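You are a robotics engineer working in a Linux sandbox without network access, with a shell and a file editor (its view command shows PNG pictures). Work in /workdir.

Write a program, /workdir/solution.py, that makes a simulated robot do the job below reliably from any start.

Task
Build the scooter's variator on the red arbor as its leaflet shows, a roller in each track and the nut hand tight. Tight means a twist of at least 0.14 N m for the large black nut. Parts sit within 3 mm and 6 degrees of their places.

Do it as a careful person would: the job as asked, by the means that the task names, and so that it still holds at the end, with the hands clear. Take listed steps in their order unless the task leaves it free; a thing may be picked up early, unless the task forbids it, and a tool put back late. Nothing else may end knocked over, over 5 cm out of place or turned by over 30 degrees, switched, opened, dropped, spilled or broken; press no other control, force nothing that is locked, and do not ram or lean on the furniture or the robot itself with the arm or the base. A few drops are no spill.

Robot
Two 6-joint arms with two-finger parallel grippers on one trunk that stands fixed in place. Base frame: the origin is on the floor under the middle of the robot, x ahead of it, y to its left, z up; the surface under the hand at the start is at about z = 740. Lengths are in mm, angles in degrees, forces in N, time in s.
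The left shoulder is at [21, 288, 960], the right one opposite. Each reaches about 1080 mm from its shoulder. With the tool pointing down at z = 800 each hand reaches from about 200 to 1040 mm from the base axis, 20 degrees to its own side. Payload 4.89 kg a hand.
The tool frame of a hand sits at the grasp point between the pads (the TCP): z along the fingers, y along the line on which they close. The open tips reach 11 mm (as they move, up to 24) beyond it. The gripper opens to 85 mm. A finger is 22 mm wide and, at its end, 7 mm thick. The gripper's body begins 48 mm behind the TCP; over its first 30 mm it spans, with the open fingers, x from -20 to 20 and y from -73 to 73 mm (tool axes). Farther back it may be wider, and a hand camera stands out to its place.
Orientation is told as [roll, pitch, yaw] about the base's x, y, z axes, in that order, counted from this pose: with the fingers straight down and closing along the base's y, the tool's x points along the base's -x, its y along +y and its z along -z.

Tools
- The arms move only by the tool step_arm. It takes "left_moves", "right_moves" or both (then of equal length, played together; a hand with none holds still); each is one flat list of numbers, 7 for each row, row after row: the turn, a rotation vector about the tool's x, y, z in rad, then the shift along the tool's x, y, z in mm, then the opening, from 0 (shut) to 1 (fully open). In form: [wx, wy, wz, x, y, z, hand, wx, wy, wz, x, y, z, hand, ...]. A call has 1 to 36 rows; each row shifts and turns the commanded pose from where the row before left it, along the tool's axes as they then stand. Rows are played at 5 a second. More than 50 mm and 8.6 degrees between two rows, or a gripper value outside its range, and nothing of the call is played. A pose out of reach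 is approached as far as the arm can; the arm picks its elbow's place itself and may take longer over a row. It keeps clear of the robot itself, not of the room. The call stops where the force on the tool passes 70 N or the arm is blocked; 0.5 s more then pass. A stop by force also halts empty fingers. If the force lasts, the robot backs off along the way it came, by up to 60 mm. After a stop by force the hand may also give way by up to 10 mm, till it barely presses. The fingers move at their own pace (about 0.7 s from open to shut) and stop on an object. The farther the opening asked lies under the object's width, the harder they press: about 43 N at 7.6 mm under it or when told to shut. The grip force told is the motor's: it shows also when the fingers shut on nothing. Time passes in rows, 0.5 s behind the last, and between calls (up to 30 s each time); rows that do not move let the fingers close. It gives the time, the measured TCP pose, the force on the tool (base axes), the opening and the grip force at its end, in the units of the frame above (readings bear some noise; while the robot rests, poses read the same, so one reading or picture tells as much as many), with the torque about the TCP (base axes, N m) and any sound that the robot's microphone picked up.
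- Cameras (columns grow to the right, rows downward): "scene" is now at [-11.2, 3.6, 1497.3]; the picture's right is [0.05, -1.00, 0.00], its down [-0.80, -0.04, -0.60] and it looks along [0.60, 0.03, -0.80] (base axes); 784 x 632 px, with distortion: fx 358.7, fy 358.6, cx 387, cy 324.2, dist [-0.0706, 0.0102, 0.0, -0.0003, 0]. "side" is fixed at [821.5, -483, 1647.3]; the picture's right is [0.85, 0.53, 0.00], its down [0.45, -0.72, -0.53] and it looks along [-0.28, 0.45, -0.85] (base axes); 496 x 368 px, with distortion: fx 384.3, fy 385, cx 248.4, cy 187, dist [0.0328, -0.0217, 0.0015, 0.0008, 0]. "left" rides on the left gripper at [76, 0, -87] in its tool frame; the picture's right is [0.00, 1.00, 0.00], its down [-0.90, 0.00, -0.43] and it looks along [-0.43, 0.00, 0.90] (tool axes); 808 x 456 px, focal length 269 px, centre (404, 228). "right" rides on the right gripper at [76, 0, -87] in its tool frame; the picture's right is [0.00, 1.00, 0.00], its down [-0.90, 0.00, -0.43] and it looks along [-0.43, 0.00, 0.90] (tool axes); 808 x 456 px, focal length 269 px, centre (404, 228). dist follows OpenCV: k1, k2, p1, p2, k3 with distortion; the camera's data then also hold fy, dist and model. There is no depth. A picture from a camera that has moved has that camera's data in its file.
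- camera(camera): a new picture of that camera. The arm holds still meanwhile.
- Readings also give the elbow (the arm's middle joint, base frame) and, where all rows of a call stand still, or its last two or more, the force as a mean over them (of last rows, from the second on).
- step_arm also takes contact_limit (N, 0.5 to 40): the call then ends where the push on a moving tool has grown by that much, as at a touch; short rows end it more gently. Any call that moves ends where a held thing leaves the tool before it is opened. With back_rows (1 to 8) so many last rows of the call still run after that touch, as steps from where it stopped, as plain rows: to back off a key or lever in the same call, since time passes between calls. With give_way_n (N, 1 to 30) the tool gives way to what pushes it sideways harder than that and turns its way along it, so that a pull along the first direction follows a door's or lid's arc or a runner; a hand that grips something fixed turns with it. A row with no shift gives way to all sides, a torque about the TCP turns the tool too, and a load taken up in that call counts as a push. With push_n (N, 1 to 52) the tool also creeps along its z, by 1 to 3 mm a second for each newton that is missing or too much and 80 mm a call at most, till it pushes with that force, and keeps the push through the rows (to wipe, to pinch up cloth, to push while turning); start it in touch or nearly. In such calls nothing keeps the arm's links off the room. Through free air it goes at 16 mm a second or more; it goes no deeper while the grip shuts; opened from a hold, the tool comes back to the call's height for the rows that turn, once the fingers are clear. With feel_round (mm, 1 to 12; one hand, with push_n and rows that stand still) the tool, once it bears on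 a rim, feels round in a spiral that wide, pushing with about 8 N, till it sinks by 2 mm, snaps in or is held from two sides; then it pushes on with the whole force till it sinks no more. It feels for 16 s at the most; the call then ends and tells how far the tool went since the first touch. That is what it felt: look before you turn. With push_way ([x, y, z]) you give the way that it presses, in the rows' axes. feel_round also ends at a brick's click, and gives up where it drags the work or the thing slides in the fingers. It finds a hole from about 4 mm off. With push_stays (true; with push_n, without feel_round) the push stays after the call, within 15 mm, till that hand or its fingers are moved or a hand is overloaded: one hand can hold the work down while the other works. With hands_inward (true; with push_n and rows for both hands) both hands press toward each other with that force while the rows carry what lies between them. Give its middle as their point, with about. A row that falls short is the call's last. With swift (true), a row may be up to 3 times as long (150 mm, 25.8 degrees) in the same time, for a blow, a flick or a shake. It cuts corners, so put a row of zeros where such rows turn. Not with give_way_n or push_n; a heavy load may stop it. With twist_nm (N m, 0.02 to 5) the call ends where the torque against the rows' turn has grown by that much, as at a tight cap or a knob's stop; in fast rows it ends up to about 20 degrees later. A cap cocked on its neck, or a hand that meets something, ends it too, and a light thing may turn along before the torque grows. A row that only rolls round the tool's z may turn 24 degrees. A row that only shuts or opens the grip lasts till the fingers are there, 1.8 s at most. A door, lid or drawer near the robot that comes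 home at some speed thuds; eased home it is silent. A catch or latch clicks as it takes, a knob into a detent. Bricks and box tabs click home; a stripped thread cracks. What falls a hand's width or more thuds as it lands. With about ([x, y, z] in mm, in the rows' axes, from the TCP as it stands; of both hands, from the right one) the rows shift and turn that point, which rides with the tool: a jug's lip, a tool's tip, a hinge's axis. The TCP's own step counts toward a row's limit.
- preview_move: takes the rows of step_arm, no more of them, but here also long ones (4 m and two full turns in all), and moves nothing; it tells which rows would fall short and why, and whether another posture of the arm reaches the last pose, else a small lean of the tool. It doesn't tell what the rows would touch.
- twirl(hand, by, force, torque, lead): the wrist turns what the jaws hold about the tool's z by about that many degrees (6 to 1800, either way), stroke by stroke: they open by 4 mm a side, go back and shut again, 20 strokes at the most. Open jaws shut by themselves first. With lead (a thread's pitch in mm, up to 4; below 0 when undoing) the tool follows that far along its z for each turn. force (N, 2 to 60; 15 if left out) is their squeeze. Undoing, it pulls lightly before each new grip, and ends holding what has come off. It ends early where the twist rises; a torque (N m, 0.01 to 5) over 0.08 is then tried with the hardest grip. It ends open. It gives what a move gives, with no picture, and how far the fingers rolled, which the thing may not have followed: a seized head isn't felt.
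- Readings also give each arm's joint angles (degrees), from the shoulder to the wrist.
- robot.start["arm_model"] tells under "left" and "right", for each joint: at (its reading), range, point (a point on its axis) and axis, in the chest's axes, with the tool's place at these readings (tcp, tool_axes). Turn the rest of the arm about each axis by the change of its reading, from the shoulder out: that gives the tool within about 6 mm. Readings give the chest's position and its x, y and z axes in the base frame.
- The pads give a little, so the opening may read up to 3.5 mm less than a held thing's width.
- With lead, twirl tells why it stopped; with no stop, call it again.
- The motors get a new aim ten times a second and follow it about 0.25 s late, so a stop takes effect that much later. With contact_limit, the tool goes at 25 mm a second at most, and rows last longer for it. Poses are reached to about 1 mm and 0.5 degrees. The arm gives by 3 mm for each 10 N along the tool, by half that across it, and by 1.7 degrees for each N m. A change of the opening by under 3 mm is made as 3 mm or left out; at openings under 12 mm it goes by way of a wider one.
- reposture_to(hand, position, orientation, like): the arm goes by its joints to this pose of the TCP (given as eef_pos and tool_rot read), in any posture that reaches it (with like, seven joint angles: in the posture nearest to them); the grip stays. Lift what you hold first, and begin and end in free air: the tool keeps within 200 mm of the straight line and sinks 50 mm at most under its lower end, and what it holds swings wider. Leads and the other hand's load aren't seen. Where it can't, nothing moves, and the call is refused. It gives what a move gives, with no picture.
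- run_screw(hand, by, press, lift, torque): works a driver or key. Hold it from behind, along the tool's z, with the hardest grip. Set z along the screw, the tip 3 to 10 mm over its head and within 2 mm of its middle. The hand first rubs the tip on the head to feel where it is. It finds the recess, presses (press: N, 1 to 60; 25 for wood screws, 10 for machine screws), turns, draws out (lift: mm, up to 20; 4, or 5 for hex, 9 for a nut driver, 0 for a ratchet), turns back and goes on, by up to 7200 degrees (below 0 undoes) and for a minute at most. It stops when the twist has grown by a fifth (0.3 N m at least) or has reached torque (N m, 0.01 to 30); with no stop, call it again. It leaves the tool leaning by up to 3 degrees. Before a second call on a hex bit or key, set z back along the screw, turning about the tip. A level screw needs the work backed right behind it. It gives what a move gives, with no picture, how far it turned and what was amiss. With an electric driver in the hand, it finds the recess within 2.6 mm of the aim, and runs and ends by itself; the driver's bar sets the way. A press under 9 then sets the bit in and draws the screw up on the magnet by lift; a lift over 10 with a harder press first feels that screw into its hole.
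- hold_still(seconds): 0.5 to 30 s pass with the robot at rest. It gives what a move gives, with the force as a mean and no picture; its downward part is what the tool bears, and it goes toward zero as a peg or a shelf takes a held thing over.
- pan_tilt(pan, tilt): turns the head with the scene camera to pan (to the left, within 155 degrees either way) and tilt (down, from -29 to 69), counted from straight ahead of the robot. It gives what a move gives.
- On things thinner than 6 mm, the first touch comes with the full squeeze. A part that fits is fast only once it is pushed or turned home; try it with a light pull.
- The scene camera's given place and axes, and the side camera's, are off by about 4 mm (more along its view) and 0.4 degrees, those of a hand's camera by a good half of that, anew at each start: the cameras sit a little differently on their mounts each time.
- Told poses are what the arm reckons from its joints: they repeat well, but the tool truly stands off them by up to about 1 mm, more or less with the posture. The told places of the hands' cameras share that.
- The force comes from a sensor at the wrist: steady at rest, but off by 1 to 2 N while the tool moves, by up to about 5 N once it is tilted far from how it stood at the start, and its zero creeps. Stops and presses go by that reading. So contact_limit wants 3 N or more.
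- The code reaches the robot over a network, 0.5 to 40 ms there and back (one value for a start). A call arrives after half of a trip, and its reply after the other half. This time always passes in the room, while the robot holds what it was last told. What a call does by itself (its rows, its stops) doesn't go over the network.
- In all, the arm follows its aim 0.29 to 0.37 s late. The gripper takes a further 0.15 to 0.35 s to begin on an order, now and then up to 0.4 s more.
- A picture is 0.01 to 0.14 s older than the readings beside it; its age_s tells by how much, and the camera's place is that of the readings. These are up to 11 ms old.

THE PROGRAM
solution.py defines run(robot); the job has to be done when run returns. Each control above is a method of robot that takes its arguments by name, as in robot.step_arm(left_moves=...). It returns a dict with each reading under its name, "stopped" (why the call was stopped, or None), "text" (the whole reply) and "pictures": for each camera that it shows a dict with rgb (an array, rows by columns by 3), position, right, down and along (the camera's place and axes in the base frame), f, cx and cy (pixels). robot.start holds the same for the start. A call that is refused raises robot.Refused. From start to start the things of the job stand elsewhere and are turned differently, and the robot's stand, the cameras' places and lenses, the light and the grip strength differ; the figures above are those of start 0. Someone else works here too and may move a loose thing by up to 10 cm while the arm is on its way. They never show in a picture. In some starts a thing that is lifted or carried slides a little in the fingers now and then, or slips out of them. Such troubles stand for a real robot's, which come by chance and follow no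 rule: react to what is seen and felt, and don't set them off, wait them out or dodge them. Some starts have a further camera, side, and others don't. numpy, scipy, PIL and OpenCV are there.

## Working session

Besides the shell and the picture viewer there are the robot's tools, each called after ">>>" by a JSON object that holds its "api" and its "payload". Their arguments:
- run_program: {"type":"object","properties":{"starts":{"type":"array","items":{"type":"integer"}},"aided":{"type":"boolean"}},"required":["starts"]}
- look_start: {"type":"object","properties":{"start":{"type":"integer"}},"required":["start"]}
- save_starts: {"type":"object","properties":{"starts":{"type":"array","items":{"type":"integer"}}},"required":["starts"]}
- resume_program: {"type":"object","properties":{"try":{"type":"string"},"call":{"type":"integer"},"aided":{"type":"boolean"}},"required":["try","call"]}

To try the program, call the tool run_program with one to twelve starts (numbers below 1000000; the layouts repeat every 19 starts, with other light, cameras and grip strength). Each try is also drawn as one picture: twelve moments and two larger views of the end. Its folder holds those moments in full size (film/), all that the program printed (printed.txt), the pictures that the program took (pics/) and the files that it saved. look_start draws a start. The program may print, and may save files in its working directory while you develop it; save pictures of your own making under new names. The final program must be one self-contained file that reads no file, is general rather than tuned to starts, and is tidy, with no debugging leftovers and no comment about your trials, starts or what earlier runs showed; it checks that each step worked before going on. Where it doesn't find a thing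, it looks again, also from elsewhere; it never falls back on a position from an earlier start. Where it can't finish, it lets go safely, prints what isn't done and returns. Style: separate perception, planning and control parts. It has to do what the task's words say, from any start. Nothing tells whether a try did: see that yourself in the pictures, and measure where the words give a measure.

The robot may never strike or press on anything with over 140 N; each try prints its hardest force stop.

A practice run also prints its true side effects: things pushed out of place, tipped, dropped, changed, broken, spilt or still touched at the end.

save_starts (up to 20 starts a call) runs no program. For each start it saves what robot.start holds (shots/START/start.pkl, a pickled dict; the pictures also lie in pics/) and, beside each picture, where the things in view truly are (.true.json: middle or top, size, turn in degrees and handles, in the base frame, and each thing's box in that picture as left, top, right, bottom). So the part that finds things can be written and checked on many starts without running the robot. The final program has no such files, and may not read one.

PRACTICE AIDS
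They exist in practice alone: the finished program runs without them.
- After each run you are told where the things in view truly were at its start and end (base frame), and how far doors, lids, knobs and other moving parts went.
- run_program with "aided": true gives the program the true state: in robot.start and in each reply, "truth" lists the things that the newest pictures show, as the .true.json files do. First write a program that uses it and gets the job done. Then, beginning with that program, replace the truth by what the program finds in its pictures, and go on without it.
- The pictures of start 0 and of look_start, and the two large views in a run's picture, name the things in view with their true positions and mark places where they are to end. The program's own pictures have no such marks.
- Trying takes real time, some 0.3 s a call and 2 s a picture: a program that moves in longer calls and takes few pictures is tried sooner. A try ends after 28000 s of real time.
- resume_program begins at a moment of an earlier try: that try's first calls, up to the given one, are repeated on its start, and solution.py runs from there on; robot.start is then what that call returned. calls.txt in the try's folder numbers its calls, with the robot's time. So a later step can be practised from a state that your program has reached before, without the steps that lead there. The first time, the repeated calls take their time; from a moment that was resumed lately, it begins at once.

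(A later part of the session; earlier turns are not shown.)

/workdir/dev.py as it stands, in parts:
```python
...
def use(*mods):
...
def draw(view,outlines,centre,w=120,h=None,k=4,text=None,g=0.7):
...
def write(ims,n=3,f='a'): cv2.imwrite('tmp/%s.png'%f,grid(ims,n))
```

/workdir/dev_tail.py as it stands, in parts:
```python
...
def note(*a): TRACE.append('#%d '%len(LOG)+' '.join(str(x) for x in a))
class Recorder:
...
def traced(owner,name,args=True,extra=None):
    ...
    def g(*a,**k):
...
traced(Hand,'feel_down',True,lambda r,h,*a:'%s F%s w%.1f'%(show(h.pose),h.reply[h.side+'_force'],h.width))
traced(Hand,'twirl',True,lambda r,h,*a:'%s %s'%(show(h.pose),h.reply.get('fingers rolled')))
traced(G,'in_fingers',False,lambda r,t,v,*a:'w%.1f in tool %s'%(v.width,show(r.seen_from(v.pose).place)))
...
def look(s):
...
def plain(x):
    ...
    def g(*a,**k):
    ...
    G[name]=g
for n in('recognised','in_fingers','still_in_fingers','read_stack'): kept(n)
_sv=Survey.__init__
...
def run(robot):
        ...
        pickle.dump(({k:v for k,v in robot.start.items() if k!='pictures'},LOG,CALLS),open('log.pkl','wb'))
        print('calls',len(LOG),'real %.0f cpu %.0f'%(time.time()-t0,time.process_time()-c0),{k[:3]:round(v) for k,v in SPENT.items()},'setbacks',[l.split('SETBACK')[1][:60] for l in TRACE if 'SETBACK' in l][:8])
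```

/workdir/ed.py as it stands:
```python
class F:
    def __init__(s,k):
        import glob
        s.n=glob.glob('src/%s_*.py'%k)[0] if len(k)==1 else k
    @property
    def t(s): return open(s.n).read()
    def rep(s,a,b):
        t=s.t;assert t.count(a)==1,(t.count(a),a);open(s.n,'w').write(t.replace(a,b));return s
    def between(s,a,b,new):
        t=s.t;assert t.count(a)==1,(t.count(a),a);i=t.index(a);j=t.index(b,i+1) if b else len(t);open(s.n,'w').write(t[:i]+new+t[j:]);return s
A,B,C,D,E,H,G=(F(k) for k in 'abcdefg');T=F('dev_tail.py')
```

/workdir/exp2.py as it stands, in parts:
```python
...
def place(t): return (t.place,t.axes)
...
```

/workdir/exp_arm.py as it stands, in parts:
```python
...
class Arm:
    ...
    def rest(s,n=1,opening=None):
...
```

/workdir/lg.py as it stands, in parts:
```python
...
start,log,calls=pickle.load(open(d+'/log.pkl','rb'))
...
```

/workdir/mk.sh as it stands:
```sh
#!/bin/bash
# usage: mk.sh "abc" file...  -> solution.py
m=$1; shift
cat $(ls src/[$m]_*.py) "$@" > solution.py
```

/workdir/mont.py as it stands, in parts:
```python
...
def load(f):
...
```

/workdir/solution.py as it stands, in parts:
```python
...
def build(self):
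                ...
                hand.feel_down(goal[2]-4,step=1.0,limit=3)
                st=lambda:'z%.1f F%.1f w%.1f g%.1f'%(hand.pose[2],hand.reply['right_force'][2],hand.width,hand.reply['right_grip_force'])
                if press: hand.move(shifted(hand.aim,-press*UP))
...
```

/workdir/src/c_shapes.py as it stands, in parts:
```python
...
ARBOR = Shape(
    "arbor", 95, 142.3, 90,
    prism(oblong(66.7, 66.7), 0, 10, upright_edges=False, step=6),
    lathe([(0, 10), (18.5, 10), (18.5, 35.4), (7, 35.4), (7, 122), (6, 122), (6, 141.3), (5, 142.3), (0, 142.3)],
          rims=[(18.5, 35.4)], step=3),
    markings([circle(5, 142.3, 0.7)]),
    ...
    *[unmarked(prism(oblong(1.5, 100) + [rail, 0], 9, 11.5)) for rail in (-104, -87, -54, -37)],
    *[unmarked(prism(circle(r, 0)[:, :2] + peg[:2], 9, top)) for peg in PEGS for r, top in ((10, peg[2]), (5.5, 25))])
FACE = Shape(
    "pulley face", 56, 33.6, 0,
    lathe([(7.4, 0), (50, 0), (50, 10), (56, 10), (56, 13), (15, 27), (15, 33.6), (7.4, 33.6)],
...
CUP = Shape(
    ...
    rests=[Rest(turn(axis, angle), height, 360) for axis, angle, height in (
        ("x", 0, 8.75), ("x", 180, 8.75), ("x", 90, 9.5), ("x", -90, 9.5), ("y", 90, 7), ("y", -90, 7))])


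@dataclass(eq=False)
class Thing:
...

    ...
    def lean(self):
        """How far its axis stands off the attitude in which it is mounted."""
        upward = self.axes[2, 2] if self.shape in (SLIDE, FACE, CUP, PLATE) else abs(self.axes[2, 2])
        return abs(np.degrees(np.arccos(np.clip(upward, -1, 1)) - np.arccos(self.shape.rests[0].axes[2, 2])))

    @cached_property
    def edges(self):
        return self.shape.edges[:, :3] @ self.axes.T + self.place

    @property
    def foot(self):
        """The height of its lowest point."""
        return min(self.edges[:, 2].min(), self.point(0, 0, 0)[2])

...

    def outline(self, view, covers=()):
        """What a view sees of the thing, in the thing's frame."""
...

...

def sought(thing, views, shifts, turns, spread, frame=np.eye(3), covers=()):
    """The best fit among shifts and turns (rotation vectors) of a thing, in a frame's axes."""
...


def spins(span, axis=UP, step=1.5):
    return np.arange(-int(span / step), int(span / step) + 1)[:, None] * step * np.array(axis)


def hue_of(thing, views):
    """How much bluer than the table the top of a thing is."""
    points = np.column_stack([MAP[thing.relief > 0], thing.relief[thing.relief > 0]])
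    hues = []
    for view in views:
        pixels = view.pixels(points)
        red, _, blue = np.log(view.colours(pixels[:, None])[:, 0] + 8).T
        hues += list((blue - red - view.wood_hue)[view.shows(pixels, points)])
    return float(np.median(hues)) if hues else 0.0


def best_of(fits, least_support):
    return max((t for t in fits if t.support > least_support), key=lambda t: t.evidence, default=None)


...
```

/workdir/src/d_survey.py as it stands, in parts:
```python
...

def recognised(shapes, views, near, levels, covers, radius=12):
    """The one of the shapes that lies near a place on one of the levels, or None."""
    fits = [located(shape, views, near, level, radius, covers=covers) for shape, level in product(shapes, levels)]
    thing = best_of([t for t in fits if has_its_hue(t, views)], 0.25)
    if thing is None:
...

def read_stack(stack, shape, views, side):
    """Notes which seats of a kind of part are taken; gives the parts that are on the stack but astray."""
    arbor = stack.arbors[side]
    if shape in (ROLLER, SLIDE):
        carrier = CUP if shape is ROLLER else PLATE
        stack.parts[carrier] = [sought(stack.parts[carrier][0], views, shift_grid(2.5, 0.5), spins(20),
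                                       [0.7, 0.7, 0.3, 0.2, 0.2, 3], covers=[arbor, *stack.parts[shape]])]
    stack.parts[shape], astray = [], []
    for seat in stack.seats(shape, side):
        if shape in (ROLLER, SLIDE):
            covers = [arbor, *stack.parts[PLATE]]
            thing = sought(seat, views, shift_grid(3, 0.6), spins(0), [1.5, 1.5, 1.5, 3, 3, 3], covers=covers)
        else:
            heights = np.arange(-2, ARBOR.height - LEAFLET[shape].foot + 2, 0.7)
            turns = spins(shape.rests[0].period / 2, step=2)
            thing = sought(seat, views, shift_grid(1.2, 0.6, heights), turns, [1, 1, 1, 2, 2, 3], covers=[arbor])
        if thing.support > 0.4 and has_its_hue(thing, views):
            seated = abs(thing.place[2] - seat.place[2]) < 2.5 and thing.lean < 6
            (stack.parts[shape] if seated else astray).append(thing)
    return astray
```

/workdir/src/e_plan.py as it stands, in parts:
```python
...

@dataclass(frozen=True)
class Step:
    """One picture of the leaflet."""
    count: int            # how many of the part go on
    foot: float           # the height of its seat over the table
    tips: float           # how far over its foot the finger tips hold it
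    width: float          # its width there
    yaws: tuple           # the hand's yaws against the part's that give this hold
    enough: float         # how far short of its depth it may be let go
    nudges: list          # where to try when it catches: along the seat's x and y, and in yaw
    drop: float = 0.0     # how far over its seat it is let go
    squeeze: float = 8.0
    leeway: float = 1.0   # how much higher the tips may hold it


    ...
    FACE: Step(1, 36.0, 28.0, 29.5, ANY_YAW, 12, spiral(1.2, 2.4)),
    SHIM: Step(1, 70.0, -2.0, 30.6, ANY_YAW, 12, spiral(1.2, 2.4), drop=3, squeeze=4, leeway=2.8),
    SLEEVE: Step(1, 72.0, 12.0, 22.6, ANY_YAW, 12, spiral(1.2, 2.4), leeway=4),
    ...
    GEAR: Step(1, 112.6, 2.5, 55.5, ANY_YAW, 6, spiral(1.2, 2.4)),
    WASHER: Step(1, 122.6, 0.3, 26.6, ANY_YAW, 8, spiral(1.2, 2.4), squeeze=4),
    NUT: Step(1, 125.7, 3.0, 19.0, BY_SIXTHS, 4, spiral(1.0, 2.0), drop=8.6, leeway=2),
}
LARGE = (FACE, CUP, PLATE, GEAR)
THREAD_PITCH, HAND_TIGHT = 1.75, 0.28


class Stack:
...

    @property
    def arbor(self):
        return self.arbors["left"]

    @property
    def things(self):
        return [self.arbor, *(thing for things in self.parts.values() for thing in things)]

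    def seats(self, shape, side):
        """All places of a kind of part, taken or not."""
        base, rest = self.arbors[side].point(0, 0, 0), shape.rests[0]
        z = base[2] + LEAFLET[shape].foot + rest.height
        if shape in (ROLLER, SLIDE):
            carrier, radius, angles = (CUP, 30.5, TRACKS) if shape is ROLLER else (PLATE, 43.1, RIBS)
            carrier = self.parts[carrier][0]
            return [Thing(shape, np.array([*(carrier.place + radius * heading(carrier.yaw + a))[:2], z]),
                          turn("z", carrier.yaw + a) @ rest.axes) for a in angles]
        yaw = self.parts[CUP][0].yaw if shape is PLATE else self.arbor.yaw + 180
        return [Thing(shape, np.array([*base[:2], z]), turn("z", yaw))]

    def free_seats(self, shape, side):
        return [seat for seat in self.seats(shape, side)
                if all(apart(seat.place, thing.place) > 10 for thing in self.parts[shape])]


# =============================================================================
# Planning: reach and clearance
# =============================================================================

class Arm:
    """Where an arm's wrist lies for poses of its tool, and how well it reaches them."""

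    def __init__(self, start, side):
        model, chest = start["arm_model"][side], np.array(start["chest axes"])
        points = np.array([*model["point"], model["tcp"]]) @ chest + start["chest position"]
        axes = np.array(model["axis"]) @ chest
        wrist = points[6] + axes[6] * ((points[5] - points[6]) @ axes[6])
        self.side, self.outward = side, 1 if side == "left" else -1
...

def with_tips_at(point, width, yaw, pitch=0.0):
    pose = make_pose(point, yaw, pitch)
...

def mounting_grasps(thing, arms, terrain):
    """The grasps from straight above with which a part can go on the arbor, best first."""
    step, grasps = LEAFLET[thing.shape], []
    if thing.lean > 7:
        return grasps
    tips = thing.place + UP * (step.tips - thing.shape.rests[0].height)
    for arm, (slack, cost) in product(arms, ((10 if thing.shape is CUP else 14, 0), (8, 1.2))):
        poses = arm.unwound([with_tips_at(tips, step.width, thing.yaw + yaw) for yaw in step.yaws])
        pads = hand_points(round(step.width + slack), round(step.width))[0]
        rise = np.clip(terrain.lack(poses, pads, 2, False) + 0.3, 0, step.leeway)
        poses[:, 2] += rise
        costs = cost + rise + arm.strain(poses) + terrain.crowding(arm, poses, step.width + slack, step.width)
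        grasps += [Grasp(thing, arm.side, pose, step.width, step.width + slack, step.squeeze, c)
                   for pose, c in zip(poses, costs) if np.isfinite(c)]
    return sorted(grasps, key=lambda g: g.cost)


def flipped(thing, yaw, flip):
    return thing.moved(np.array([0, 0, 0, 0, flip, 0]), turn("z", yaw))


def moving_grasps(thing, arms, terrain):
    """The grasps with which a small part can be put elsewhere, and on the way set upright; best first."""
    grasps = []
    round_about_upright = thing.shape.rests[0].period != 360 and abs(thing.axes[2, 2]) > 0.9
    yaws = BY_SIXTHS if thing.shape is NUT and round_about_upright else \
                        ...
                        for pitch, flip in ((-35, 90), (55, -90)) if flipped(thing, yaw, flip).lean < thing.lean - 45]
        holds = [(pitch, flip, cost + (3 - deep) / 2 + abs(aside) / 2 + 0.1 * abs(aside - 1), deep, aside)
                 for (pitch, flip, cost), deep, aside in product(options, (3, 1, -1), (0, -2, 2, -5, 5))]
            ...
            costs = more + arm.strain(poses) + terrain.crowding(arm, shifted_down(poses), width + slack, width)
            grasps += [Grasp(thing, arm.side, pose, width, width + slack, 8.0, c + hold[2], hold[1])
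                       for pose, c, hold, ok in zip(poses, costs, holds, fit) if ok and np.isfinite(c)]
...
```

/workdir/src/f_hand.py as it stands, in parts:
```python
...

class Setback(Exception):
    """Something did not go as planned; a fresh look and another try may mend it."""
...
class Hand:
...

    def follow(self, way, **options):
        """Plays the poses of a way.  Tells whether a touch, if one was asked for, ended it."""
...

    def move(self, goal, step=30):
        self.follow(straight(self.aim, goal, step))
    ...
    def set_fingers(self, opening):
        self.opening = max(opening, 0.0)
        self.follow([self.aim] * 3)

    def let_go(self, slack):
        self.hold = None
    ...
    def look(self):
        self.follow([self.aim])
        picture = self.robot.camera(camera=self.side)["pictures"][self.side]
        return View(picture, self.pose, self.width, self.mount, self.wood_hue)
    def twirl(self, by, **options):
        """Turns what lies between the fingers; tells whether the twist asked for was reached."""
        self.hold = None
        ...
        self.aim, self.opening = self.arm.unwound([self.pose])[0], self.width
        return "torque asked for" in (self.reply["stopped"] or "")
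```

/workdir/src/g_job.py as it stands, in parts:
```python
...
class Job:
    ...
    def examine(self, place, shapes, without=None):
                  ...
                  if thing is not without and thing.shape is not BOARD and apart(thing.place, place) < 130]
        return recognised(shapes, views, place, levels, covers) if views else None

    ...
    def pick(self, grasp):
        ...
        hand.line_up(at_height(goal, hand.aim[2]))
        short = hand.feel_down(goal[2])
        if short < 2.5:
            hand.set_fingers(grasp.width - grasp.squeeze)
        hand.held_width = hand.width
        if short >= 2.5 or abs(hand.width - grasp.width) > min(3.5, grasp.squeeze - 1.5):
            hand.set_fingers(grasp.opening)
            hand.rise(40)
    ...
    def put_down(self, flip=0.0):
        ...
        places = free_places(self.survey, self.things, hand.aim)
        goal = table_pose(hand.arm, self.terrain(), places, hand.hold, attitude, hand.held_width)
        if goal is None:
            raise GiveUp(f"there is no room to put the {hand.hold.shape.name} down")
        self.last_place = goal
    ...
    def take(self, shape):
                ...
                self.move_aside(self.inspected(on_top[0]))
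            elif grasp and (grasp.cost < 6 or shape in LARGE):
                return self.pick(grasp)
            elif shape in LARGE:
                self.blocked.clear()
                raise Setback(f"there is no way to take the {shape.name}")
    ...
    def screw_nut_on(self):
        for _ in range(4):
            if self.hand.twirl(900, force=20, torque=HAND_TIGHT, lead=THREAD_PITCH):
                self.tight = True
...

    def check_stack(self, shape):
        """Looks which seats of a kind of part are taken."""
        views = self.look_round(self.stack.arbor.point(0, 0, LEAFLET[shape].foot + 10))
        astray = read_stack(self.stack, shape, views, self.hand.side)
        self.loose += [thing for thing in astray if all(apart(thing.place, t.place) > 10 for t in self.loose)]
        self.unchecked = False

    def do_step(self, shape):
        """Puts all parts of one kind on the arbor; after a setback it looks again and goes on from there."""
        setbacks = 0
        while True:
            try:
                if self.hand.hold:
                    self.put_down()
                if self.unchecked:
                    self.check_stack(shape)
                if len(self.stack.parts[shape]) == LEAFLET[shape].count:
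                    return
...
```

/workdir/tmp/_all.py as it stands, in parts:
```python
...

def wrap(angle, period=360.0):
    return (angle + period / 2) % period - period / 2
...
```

```bash
cd /workdir && python - <<'E'
from ed import *
# ---- perception
C.rep("for r, top in ((10, peg[2]), (5.5, 25))","for r, top in ((9, peg[2]), (5.5, 25))")
C.between('def sought(','def spins','''def sought(thing, views, shifts, turns, spread, frame=np.eye(3), covers=(), keep=1):
    """The best fit among shifts and turns (rotation vectors) of a thing, in a frame's axes."""
    tries = [best_shift(thing.moved(np.array([0, 0, 0, *t]), frame), views, shifts @ frame.T, covers) for t in turns]
    tries.sort(key=lambda t: -t.support)
    return max((refined(t, views, spread, frame, covers, reaches=(2, 1.5, 1.5)) for t in tries[:keep]),
               key=lambda t: t.evidence)


def tumbled(thing, views, radius, span, covers):
    """The best fit of a thing that may be shifted any way within a radius, and turned within a span."""
    ticks = np.arange(-span, span + 1, 15)
    turns = [t for t in product(ticks, ticks, [0] if thing.shape.round else ticks) if np.linalg.norm(t) <= span]
    shifts = shift_grid(radius, 1.1, np.arange(-radius, radius + 1, 1.5))
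    return sought(thing, views, shifts, turns, [2, 2, 2, 8, 8, 0 if thing.shape.round else 8], thing.axes, covers, keep=8)


''')
C.rep('''    def outline(self, view''','''    def settled(self):
        """The thing turned into the nearest attitude in which it rests on a level surface."""
        ups = [self.axes @ rest.axes[2] for rest in self.shape.rests]
        if self.shape not in ONE_WAY_UP:
            sides = heading(np.arange(30, 390, 1 if self.shape.round else 60)) if len(ups) > 1 else []
            ups = [self.axes @ v for v in (UP, -UP, *sides)]
        up = max(ups, key=lambda v: v[2])
        return self.moved(np.array([0, 0, 0, *unit(np.cross(up, UP)) * np.degrees(np.arccos(min(up[2], 1)))]))

    def outline(self, view''')
C.rep("if self.shape in (SLIDE, FACE, CUP, PLATE) else","if self.shape in ONE_WAY_UP else")
C.rep('''("y", 90, 7), ("y", -90, 7))])
''','''("y", 90, 7), ("y", -90, 7))])
ONE_WAY_UP = (FACE, CUP, PLATE, SLIDE)
''')
C.between('def hue_of','def best_of','''def hue_of(thing, views):
    """How much bluer than the table the top of a thing is; of a roller, the part round its brass core."""
    points = np.column_stack([MAP[thing.relief > 0], thing.relief[thing.relief > 0]])
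    hues = []
    for view in views:
        pixels = view.pixels(points)
        hues += list(view.colours(pixels[:, None], view.hues)[view.shows(pixels, points), 0])
    return float(np.percentile(hues, 75 if thing.shape is ROLLER else 50)) if hues else 0.0


''')
B.rep('''    @cached_property
    def slopes(self):''','''    @cached_property
    def hues(self):
        """How much bluer than the table each pixel is."""
        return np.log((self.rgb[..., 2] + 8) / (self.rgb[..., 0] + 8)) - np.float32(self.wood_hue)

    @cached_property
    def slopes(self):''')
D.between('def recognised','    thing = best_of([t for t in fits if has','''def recognised(shapes, views, near, levels, covers, radius=12, former=None):
    """The one of the shapes that lies near a place on one of the levels, or as it formerly did; or None."""
    fits = [located(shape, views, near, level, radius, covers=covers) for shape, level in product(shapes, levels)]
    if former and not any(t.support > 0.55 for t in fits):
        fits.append(tumbled(former, views, 6, 15, covers))
''')
D.between('def read_stack',None,'''def read_stack(stack, shape, views, side):
    """Notes which seats of a kind of part are taken; gives the parts that are at a seat but not in it."""
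    arbor = stack.arbors[side]
    if shape in (ROLLER, SLIDE):
        carrier = CUP if shape is ROLLER else PLATE
        stack.parts[carrier] = [sought(stack.parts[carrier][0], views, shift_grid(2.5, 0.5), spins(60),
                                       [0.7, 0.7, 0.3, 0.2, 0.2, 3], covers=[arbor, *stack.parts[shape]], keep=6)]
    stack.parts[shape], astray = [], []
    for seat in stack.seats(shape, side):
        if shape is ROLLER:
            along = np.outer(np.arange(-4, 10, 0.6), heading(seat.yaw) + 0.3 * UP)
            thing = sought(seat, views, (along[:, None] + shift_grid(1.2, 0.6)).reshape(-1, 3), spins(6, step=3),
                           [1.5, 1.5, 1.5, 2, 0, 3], turn("z", seat.yaw), [arbor, *stack.parts[CUP]])
        elif shape is SLIDE:
            thing = sought(seat, views, shift_grid(2.4, 0.6), spins(0), [1.5, 1.5, 1.5, 3, 3, 3],
                           covers=[arbor, *stack.parts[PLATE]])
        else:
            heights = np.arange(-2, ARBOR.height - LEAFLET[shape].foot + 2, 0.7)
            turns = spins(shape.rests[0].period / 2, step=2)
            thing = sought(seat, views, shift_grid(1.2, 0.6, heights), turns, [1, 1, 1, 2, 2, 3], covers=[arbor], keep=6)
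        if thing.support > 0.42 and has_its_hue(thing, views):
            seated = abs(thing.place[2] - seat.place[2]) < 2.5 and thing.lean < 8
            (stack.parts[shape] if seated else astray).append(thing)
    return astray


def bluest_point(points, views):
    """That one of the points which lies deepest within blue patches, in all views but one."""
    shares = []
    for view in views:
        blue = ndimage.binary_fill_holes(cv2.GaussianBlur(view.hues, (0, 0), 1) > 0.75).astype(np.float32)
        shares.append(ndimage.map_coordinates(cv2.GaussianBlur(blue, (0, 0), 7), view.pixels(points).T[::-1], order=1))
    return points[np.sort(shares, axis=0)[1:].sum(axis=0).argmax()]


def stray_on_stack(stack, shape, views, side):
    """A small part that has fallen on the stack and lies anywhere on it, or None."""
    base = stack.arbors[side].point(0, 0, 0)
    covers = [thing for thing in stack.things if thing.shape not in (FACE, SHIM, SLEEVE)]
    levels = [thing.foot + top for flat, top in ((PLATE, 2.5), (GEAR, 10)) for thing in stack.parts[flat]]
    fits = [recognised([shape], views, base, levels, covers, radius=46)] if levels else []
    if shape is ROLLER:
        points = base + shift_grid(50, 2, np.arange(90, 116, 2))
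        for roller in stack.parts[ROLLER]:
            points = points[np.linalg.norm(points - roller.place, axis=1) > 15]
        fits = [tumbled(Thing(ROLLER, bluest_point(points, views)), views, 6, 90, covers)]
    elif shape is SLIDE:
        fits += [tumbled(replace(seat, place=seat.place + 7 * UP), views, 9, 45, covers)
                 for seat in stack.free_seats(SLIDE, side)]
    return best_of([t for t in fits if t and has_its_hue(t, views)], 0.44)
''')
# ---- planning
E.rep("drop=3, squeeze=4, leeway=2.8)","drop=3, squeeze=5.5, leeway=4.5)")
E.rep("WASHER: Step(1, 122.6, 0.3, 26.6, ANY_YAW, 8, spiral(1.2, 2.4), squeeze=4)","WASHER: Step(1, 122.6, -2.0, 26.2, ANY_YAW, 8, spiral(1.2, 2.4), drop=3, squeeze=5.5, leeway=4.5)")
E.rep("SHIM: Step(1, 70.0, -2.0, 30.6,","SHIM: Step(1, 70.0, -2.5, 29.8,")
E.between('@dataclass\nclass Grasp','def with_tips_at','''@dataclass
class Grasp:
    """A way to take a thing."""
    thing: Thing
    side: str
    pose: np.ndarray
    width: float
    opening: float
    cost: float
    flip: float = 0.0     # the turn that it gets if it is only put elsewhere
    press: float = 0.0    # how much deeper the hand then aims, to keep its tips on what a thin ring lies on


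''')
E.between('def mounting_grasps','def flipped','''def mounting_grasps(thing, arms, terrain):
    """The grasps with which a part can go straight on the arbor, best first."""
    step, grasps = LEAFLET[thing.shape], []
    if thing.lean > (7 if len(thing.shape.rests) > 1 else 35):
        return grasps
    thing = thing.plain()
    frame, thin = thing.axes @ thing.shape.rests[0].axes.T, step.tips < 0
    tcp = thing.place + frame[:, 2] * (step.tips - thing.shape.rests[0].height + tip_reach(step.width))
    angles = Rotation.from_matrix([frame @ turn("z", yaw) for yaw in step.yaws]).as_euler("ZYX", degrees=True)
    for arm, (slack, cost) in product(arms, ((10 if thing.shape is CUP or thin else 14, 0), (8, 1.2))):
        poses = arm.unwound([make_pose(tcp, *a) for a in angles])
        pads = hand_points(round(step.width + slack), round(step.width))[0]
        rise = np.clip(terrain.lack(poses, pads, 2, False) + 0.3, 0, step.leeway)
        poses[:, 2] += rise
        costs = cost + rise / 2 + arm.strain(poses) + terrain.crowding(arm, poses, step.width + slack, step.width)
        grasps += [Grasp(thing, arm.side, pose, step.width, step.width + slack, c, press=thin * r)
                   for pose, c, r in zip(poses, costs, rise) if np.isfinite(c)]
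    return sorted(grasps, key=lambda g: g.cost)


''')
E.rep("Grasp(thing, arm.side, pose, width, width + slack, 8.0, c + hold[2], hold[1])","Grasp(thing, arm.side, pose, width, width + slack, c + hold[2], hold[1])")
E
grep -n "lean\|\.yaw" src/e_plan.py src/g_job.py
```

```text
src/e_plan.py:71:            return [Thing(shape, np.array([*(carrier.place + radius * heading(carrier.yaw + a))[:2], z]),
src/e_plan.py:72:                          turn("z", carrier.yaw + a) @ rest.axes) for a in angles]
src/e_plan.py:73:        yaw = self.parts[CUP][0].yaw if shape is PLATE else self.arbor.yaw + 180
src/e_plan.py:273:    if thing.lean > (7 if len(thing.shape.rests) > 1 else 35):
src/e_plan.py:278:    angles = Rotation.from_matrix([frame @ turn("z", yaw) for yaw in step.yaws]).as_euler("ZYX", degrees=True)
src/e_plan.py:300:    for yaw in thing.yaw + np.array(yaws):
src/e_plan.py:302:        options = [(pitch, 0, abs(pitch) / 25 + (12 if thing.lean > 45 else 0)) for pitch in (0, -20, 20, -35, 35, 50)]
src/e_plan.py:303:        if thing.lean > 45:
src/e_plan.py:304:            options += [(pitch, flip, 0 if flipped(thing, yaw, flip).lean < 30 else 6)
src/e_plan.py:305:                        for pitch, flip in ((-35, 90), (55, -90)) if flipped(thing, yaw, flip).lean < thing.lean - 45]
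src/g_job.py:310:            aside = shifted(at_height(centre, hand.aim[2]), turn("z", seat.yaw) @ [x, y, 0])
```

```bash
cd /workdir && python - <<'E'
from ed import *
C.between('    def settled(self):','    def outline(self, view','''    def plain(self):
        """The same thing, with its axes rid of turns that leave its shape as it is."""
        axes = self.axes @ turn("x", 180) if self.axes[2, 2] < 0 and self.shape not in ONE_WAY_UP else self.axes
        if self.shape.round:
            axes = turn("ZX", bearing(axes[:, 2]) + 90, slant(axes[:, 2]))
        return replace(self, axes=axes)

    def settled(self):
        """The thing turned into the nearest attitude in which it rests on a level surface."""
        ups = [sign * self.plain().axes @ rest.axes[2] for rest in self.shape.rests for sign in (1, -1)]
        up = min(ups, key=slant)
        return self.moved(np.array([0, 0, 0, *unit(np.cross(up, UP)) * slant(up)]))

''')
C.between('        upward = self.axes[2, 2]','    @cached_property\n    def edges','''        return abs(slant(self.plain().axes[:, 2]) - slant(self.shape.rests[0].axes[:, 2]))

''')
A.rep('''def wrap(''','''def slant(v):
    """The angle of a unit vector against the upright."""
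    return float(np.degrees(np.arccos(np.clip(v[2], -1, 1))))


def wrap(''')
E.rep('''    grasps = []
    round_about_upright =''','''    thing, grasps = thing.plain(), []
    round_about_upright =''')
E.rep('''        holds = [(pitch, flip, cost + (3 - deep) / 2''','''        askew = abs(np.sin(2 * np.arccos(np.clip(thing.axes[:, 2] @ heading(yaw + 90), -1, 1))))
        holds = [(pitch, flip, cost + 6 * askew + (3 - deep) / 2''')
E.rep("abs(pitch) / 25 + (12 if thing.lean > 45 else 0)","abs(pitch) / 25 + 12 * (thing.lean > 45)")
H.between('    def follow(','    def move(','''    @property
    def grips(self):
        """Whether the fingers press on something as wide as what they are to hold."""
        return self.reply[self.side + "_grip_force"] > 4 and abs(self.width - self.held_width) < 3.5

    def play(self, way, **options):
        """Sends the poses of a way as rows; gives the reason if the call was stopped."""
        rows = []
        for a, b in zip([self.aim, *way], way):
            axes = tool_axes(a)
            rows += [*Rotation.from_matrix(axes.T @ tool_axes(b)).as_rotvec(), *((b - a)[:3] @ axes),
                     min(self.opening / 85, 1.0)]
        self.reply = self.robot.step_arm(**{self.side + "_moves": [float(v) for v in rows]}, **options)
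        stop = self.reply["stopped"] or ""
        self.aim = way[-1]
        if stop:
            self.aim = at_height(self.aim, self.pose[2]) if TOUCHED in stop else self.arm.unwound([self.pose])[0]
        return stop

    def follow(self, way, **options):
        """Goes along a way in free air, or up to a touch if one is asked for; makes sure of its load."""
        for first in range(0, len(way), 36):
            stop = self.play(way[first:first + 36], **options)
            miss, play = self.pose - self.aim, np.array([0.9, 0.9, 0.9, 0.45, 0.45, 0.45])
            if not options:
                self.aim = self.aim + miss - np.clip(miss, -play, play)
            if self.hold and (SLIPPED in stop or not self.grips):
                name = self.hold.shape.name
                self.play([self.aim] * 3)
                self.hold = self.hold if self.grips else None
                raise Setback(f"the {name} has slipped")
            if TOUCHED in stop:
                return
            if stop or np.abs(miss).max() > 8:
                raise Setback(f"the {self.side} arm did not get there")

''')
H.rep('''        self.follow([self.aim] * 3)

    def let_go''','''        self.play([self.aim] * 3)

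    def pinch(self, width, squeeze, press):
        """Closes the fingers on a thing of a known width, aiming deeper by press; tells whether they hold it."""
        self.held_width = width
        if press:
            self.play([shifted(self.aim, -press * UP)])
        self.set_fingers(width - squeeze)
        held = self.grips
        self.held_width = self.width
        return held

    def let_go''')
H.rep('''        self.follow([self.aim])
        picture''','''        self.play([self.aim])
        picture''')
H.rep('''class Setback(Exception):''','''TOUCHED, SLIPPED, TWIST_REACHED = "as much as was asked", "left the tool", "torque asked for"


class Setback(Exception):''')
H.rep('''"""Turns what lies between the fingers; tells whether the twist asked for was reached."""''','''"""Turns what lies between the fingers; gives the reason if it stopped early."""''')
H.rep('''return "torque asked for" in (self.reply["stopped"] or "")''','''return self.reply["stopped"] or ""''')
G.between('        short = hand.feel_down(goal[2])','            hand.set_fingers(grasp.opening)','''        short = hand.feel_down(goal[2])
        if short > 2.5 or not hand.pinch(grasp.width, LEAFLET[thing.shape].squeeze, grasp.press):
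''')
G.rep("if self.hand.twirl(900,","if TWIST_REACHED in self.hand.twirl(900,")
G.rep('''        goal = table_pose(hand.arm, self.terrain(), places, hand.hold, attitude, hand.held_width)
        if goal is None:
''','''        for way_up in (attitude.settled(), attitude):
            goal = table_pose(hand.arm, self.terrain(), places, hand.hold, way_up, hand.held_width)
            if goal is not None:
                break
        else:
''')
G.rep("elif grasp and (grasp.cost < 6 or shape in LARGE):","elif grasp and (grasp.cost < 6 or shape not in TUMBLING):")
G.rep("            elif shape in LARGE:\n","            elif shape not in TUMBLING:\n")
E.rep("LARGE = (FACE, CUP, PLATE, GEAR)\n","LARGE = (FACE, CUP, PLATE, GEAR)\nTUMBLING = (SLEEVE, ROLLER, SLIDE, NUT)\n")
E.rep("(7 if len(thing.shape.rests) > 1 else 35)","(7 if thing.shape in TUMBLING else 35)")
G.rep("return recognised(shapes, views, place, levels, covers) if views else None","return recognised(shapes, views, place, levels, covers, former=without) if views else None")
G.between('    def check_stack','    def do_step','''    def check_stack(self, shape):
        """Looks which seats of a kind of part are taken; if a part is amiss, it looks again from all sides."""
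        middle = self.stack.arbor.point(0, 0, LEAFLET[shape].foot + 10)
        elsewhere = [t for t in self.loose if t.shape is not shape or t.foot < TABLE + 45]
        for count in (2, 4):
            views = self.look_round(middle, count)
            astray = read_stack(self.stack, shape, views, self.hand.side)
            self.loose = list(elsewhere)
            if sum(t.shape is shape for t in self.things) == LEAFLET[shape].count and not astray:
                break
        else:
            stray = best_of([t for t in (*astray, stray_on_stack(self.stack, shape, views, self.hand.side)) if t], 0)
            if stray and self.missing([shape]):
                self.loose.append(stray)
        self.unchecked = False

''')
E
grep -n "def viewpoints" -A16 src/e_plan.py
```

```text
217:def viewpoints(arm, terrain, point, now, count=2):
218-    """Poses from which the hand camera sees a point closely, from different sides."""
219-    poses = arm.unwound([make_pose(point + 58 * UP, yaw) for yaw in range(0, 360, 15)])
220-    rise = np.maximum(terrain.headroom_lack(arm, poses, 85), 0)
221-    poses[:, 2] += rise
222-    eyes = poses[:, :3] + tool_axes(poses) @ [76, 0, -87]
223-    cost = rise / 25 + 0.5 * arm.strain(poses) + 6 * ~terrain.in_sight(eyes, point, 14)
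224-    chosen = []
225-    for _ in range(count):
226-        best = np.argmin(cost + np.abs(poses[:, 3] - (chosen[-1] if chosen else now)[3]) / 300)
227-        if np.isfinite(cost[best]):
228-            chosen.append(poses[best])
229-            cost = cost + 8 * (np.abs(wrap(poses[:, 3] - poses[best, 3])) < 88)
230-    return chosen
231-
232-
233-# =============================================================================
```

```bash
cd /workdir && cat > x_ring.py <<'E'

_build=Job.build
def build(self):
    c=self.hand.robot.start['truth'][0]['centre']
    if c[:2]==[519,95]:
        _build(self)
        hand=self.hand;nut=self.stack.parts[NUT][0]
        g=mounting_grasps(nut,[hand.arm],self.terrain(nut))[0]
        self.travel(shifted(g.pose,30*UP),opening=g.opening);hand.feel_down(g.pose[2])
        for k in range(4):
            r=hand.twirl(-900,force=20,lead=-1.75,torque=1.0);note('RES',r,hand.width,hand.reply[hand.side+'_grip_force'],hand.reply['text'][-500:])
            if hand.reply[hand.side+'_grip_force']>4: break
        hand.opening=11;hand.rise(30);note('RES',hand.width,hand.reply[hand.side+'_grip_force']);hand.look()
        return
    if c[:2]!=[571,137]: return _build(self)
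    self.park(); self.hand=self.hands['left']; self.find_fixtures()
    self.add_small_parts()
    for shape in (SHIM,):
        self.take(shape); thing=self.put_down()
        for pitch,press,d,ax in [(p,*o) for p in(8,20,35,55) for o in((1,-4.5,9),(3,-4.5,9),(3,-4.5,12),(7,-4.5,11),(3,-8,11))]+[(0,14,-4.5,0),(0,14,-9,0)]:
            try:
                thing=self.inspected(thing)
                hand=self.use('right');w=30.6
                goal=with_tips_at(np.array([*thing.place[:2],TABLE]),w+5,0,pitch)
                X=tool_axes(goal)[:,0];X=X*-np.sign(X[2]+1e-9)
                goal=shifted(goal,-X*ax)
                self.travel(shifted(goal,20*UP),opening=w+5);hand.line_up(shifted(goal,8*UP))
                hand.feel_down(goal[2]-6,step=1.0,limit=3)
                st=lambda:'z%.1f F%.1f w%.1f g%.1f'%(hand.pose[2]-goal[2],hand.reply['right_force'][2],hand.width,hand.reply['right_grip_force'])
                hand.play([shifted(hand.aim,-press*UP)])
                s=[st()]
                hand.set_fingers(w+d);s.append(st())
                try:
                    hand.move(at_height(hand.aim,goal[2]+15),1.5);s.append(st())
                    hand.move(shifted(hand.aim,[0,60,0]),30);hand.move(shifted(hand.aim,[0,-60,0]),30);s.append(st())
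                except Setback: s.append('X'+st())
                hand.look()
                tr=[(t['centre'],t['tilt']) for t in TRUTH['now'] if shape.name[-4:] in t['name']]
                note('RES',pitch,press,d,ax,' | '.join(s),tr)
                if hand.reply['right_grip_force']>2: hand.move(at_height(hand.aim,goal[2]+1.5),4)
                hand.set_fingers(w+12);hand.rise(30)
            except Setback as e:
                if not any(t.shape is shape for t in self.loose): self.search()
                thing=next(t for t in self.loose if t.shape is shape)
Job.build=build
E
python - <<'E'
from ed import *
T.rep("for n in('recognised',","traced(G,'stray_on_stack',False)\nfor n in('stray_on_stack','recognised',")
T.rep("traced(Hand,'twirl'","traced(Hand,'pinch',True,lambda r,h,*a:'%s w%.1f g%.1f F%s'%(a,h.width,h.reply[h.side+'_grip_force'],h.reply[h.side+'_force']) if not r else '')\ntraced(Hand,'twirl'")
T.rep("[l.split('SETBACK')[1][:60] for l in TRACE if 'SETBACK' in l][:8]","sum('SETBACK' in l for l in TRACE)")
E
./mk.sh a-g dev_tail.py x_ring.py && python -c "import solution" && cat > t14.py <<'E'
from dev import *
M=use()
V=views('013_start0');vs=[V['rollers_on'],V['cupL']]
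for v in vs: tint_of(v);print(v.wood_hue)
arb=Thing(ARBOR,np.array([591.8,-7.7,811.15]),turn('z',-4))
st=Stack({'left':arb,'right':arb});st.parts[CUP]=st.seats(CUP,'left')
t=time.time();print(read_stack(st,ROLLER,vs,'left'),time.time()-t)
for r in st.parts[ROLLER]+st.parts[CUP]: print(r.place.round(1),r.yaw,r.lean,r.support,hue_of(r,vs))
st.parts[ROLLER].pop()
t=time.time();r=stray_on_stack(st,ROLLER,vs+vs[:1],'left');print(r.place.round(1),r.plain().yaw,r.lean,r.support,time.time()-t)
start=pickle.load(open('shots/0/start.pkl','rb'));arms=[Arm(start,s) for s in SIDES];T=Terrain(st.things,np.zeros(MAP_SIZE))
for f in(mounting_grasps,moving_grasps): print([(g.pose.round(1),round(g.cost,1)) for g in f(r,arms,T)[:2]])
print(r.settled().lean)
for sh in LEAFLET:
    th=Thing(sh,np.array([600,200,740+sh.rests[0].height]),turn('z',20)@sh.rests[0].axes);g=mounting_grasps(th,arms,T)[0];print(sh.name,g.pose.round(1),g.cost,g.press)
E
python t14.py; (nohup bash -c 'while true; do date; free -m | sed -n 2p; ps aux --sort=-rss | head -4 | cut -c1-150; sleep 120; done' > tmp/mon.txt 2>&1 &)
```

```text
-0.5636872053146362
-0.40512752532958984
[] 1.4104759693145752
[565.6 -18.1 831.9] -157.31891692512323 1.084674463633064 0.6530986117074566 1.6257174015045166
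[587.7 -36.5 831.5] -98.62683055399704 1.4554522158601202 0.5476280834914611 1.6263196468353271
[615.1 -28.7 831.8] -41.27390743820882 0.10476503062253073 0.4697321181993924 1.4559718370437622
[597.9  20.5 829.8] 81.51490103655166 1.6724377915403466 0.5421252371916508 1.649303913116455
[569.7  10.1 831.9] 143.59981921434039 0.8013062381556608 0.6182675601886324 1.7157094478607178
[592.3  -8.1 831.2] 171.91174958638754 0.027337704532592523 0.6048250186150409 0.3851783275604248
[561.9 -17.9 843.5] 22.450669750581685 11.548259205951496 0.6681783327856282 2.544377326965332
[]
[]
1.4210854715202004e-14
pulley face [600.  200.  791.5 -10.    0.   -0. ] 7.441815975036985e-05 0.0
copper shim [600.  200.  763.8 -10.    0.   -0. ] 1.3934078613139507 2.786666886309308
drive sleeve [600. 200. 776. -10.   0.  -0.] 7.441815932685511e-05 0.0
roller cup [600. 200. 786.  20.   0.   0.] 0.04934735037096079 0.0
roller [600.  200.  773.6  20.    0.    0. ] 0.04934735037096077 0.0
ramp plate [600.  200.  768.2 -10.    0.    0. ] 7.441815121757562e-05 0.0
slide piece [600.  200.  773.6  20.    0.    0. ] 0.04934735037096079 0.0
starter gear [600.  200.  762.1 -10.    0.    0. ] 7.441815121757562e-05 0.0
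gold washer [600.  200.  764.1 -10.    0.   -0. ] 1.1567411920597668 2.3133335478009256
nut [600.  200.  767.1  20.    0.    0. ] 0.04934735037096079 0.0
```

```bash
cd /workdir && cat >> t14.py <<'E'
for v in vs: print([(t['centre'],t['tilt']) for t in v.truth if 'roller w' in t['name']])
write([draw(v,[out(t,v,[arb]) for t in [r]+st.parts[ROLLER]],arb.point(0,0,90),250,k=2.4) for v in vs],2)
E
python t14.py | tail -2
```

```text
[([597.0, 20.0, 831.0], 90), ([570.0, 10.0, 831.0], 90), ([565.0, -18.0, 831.0], 90), ([588.0, -37.0, 831.0], 90), ([615.0, -27.0, 831.0], 90), ([620.0, 2.0, 831.0], 90)]
[([597.0, 20.0, 831.0], 90), ([570.0, 10.0, 831.0], 90), ([565.0, -18.0, 831.0], 90), ([588.0, -37.0, 831.0], 90), ([615.0, -27.0, 831.0], 90), ([620.0, 2.0, 831.0], 90)]
```

View /workdir/tmp/a.png

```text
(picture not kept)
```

```bash
cd /workdir && ./mk.sh a-g dev_tail.py x_ring.py && python -c "import solution"
pgrep -f "free -m" | head -2; tail -6 tmp/mon.txt
```

```text
1702
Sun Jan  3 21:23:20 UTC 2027
Mem:            3984         284        3778          13          90        3700
USER       PID %CPU %MEM    VSZ   RSS TTY      STAT START   TIME COMMAND
root         1  0.3  0.3  64824 13012 ?        S<Ll 20:44   0:07 /process_api --firecracker-init --addr 0.0.0.0:2024 --max-ws-buffer-size 32768 --bloc
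agent      954  0.0  0.1   5872  4772 ?        Ss   20:44   0:00 bash /dev/fd/3
```

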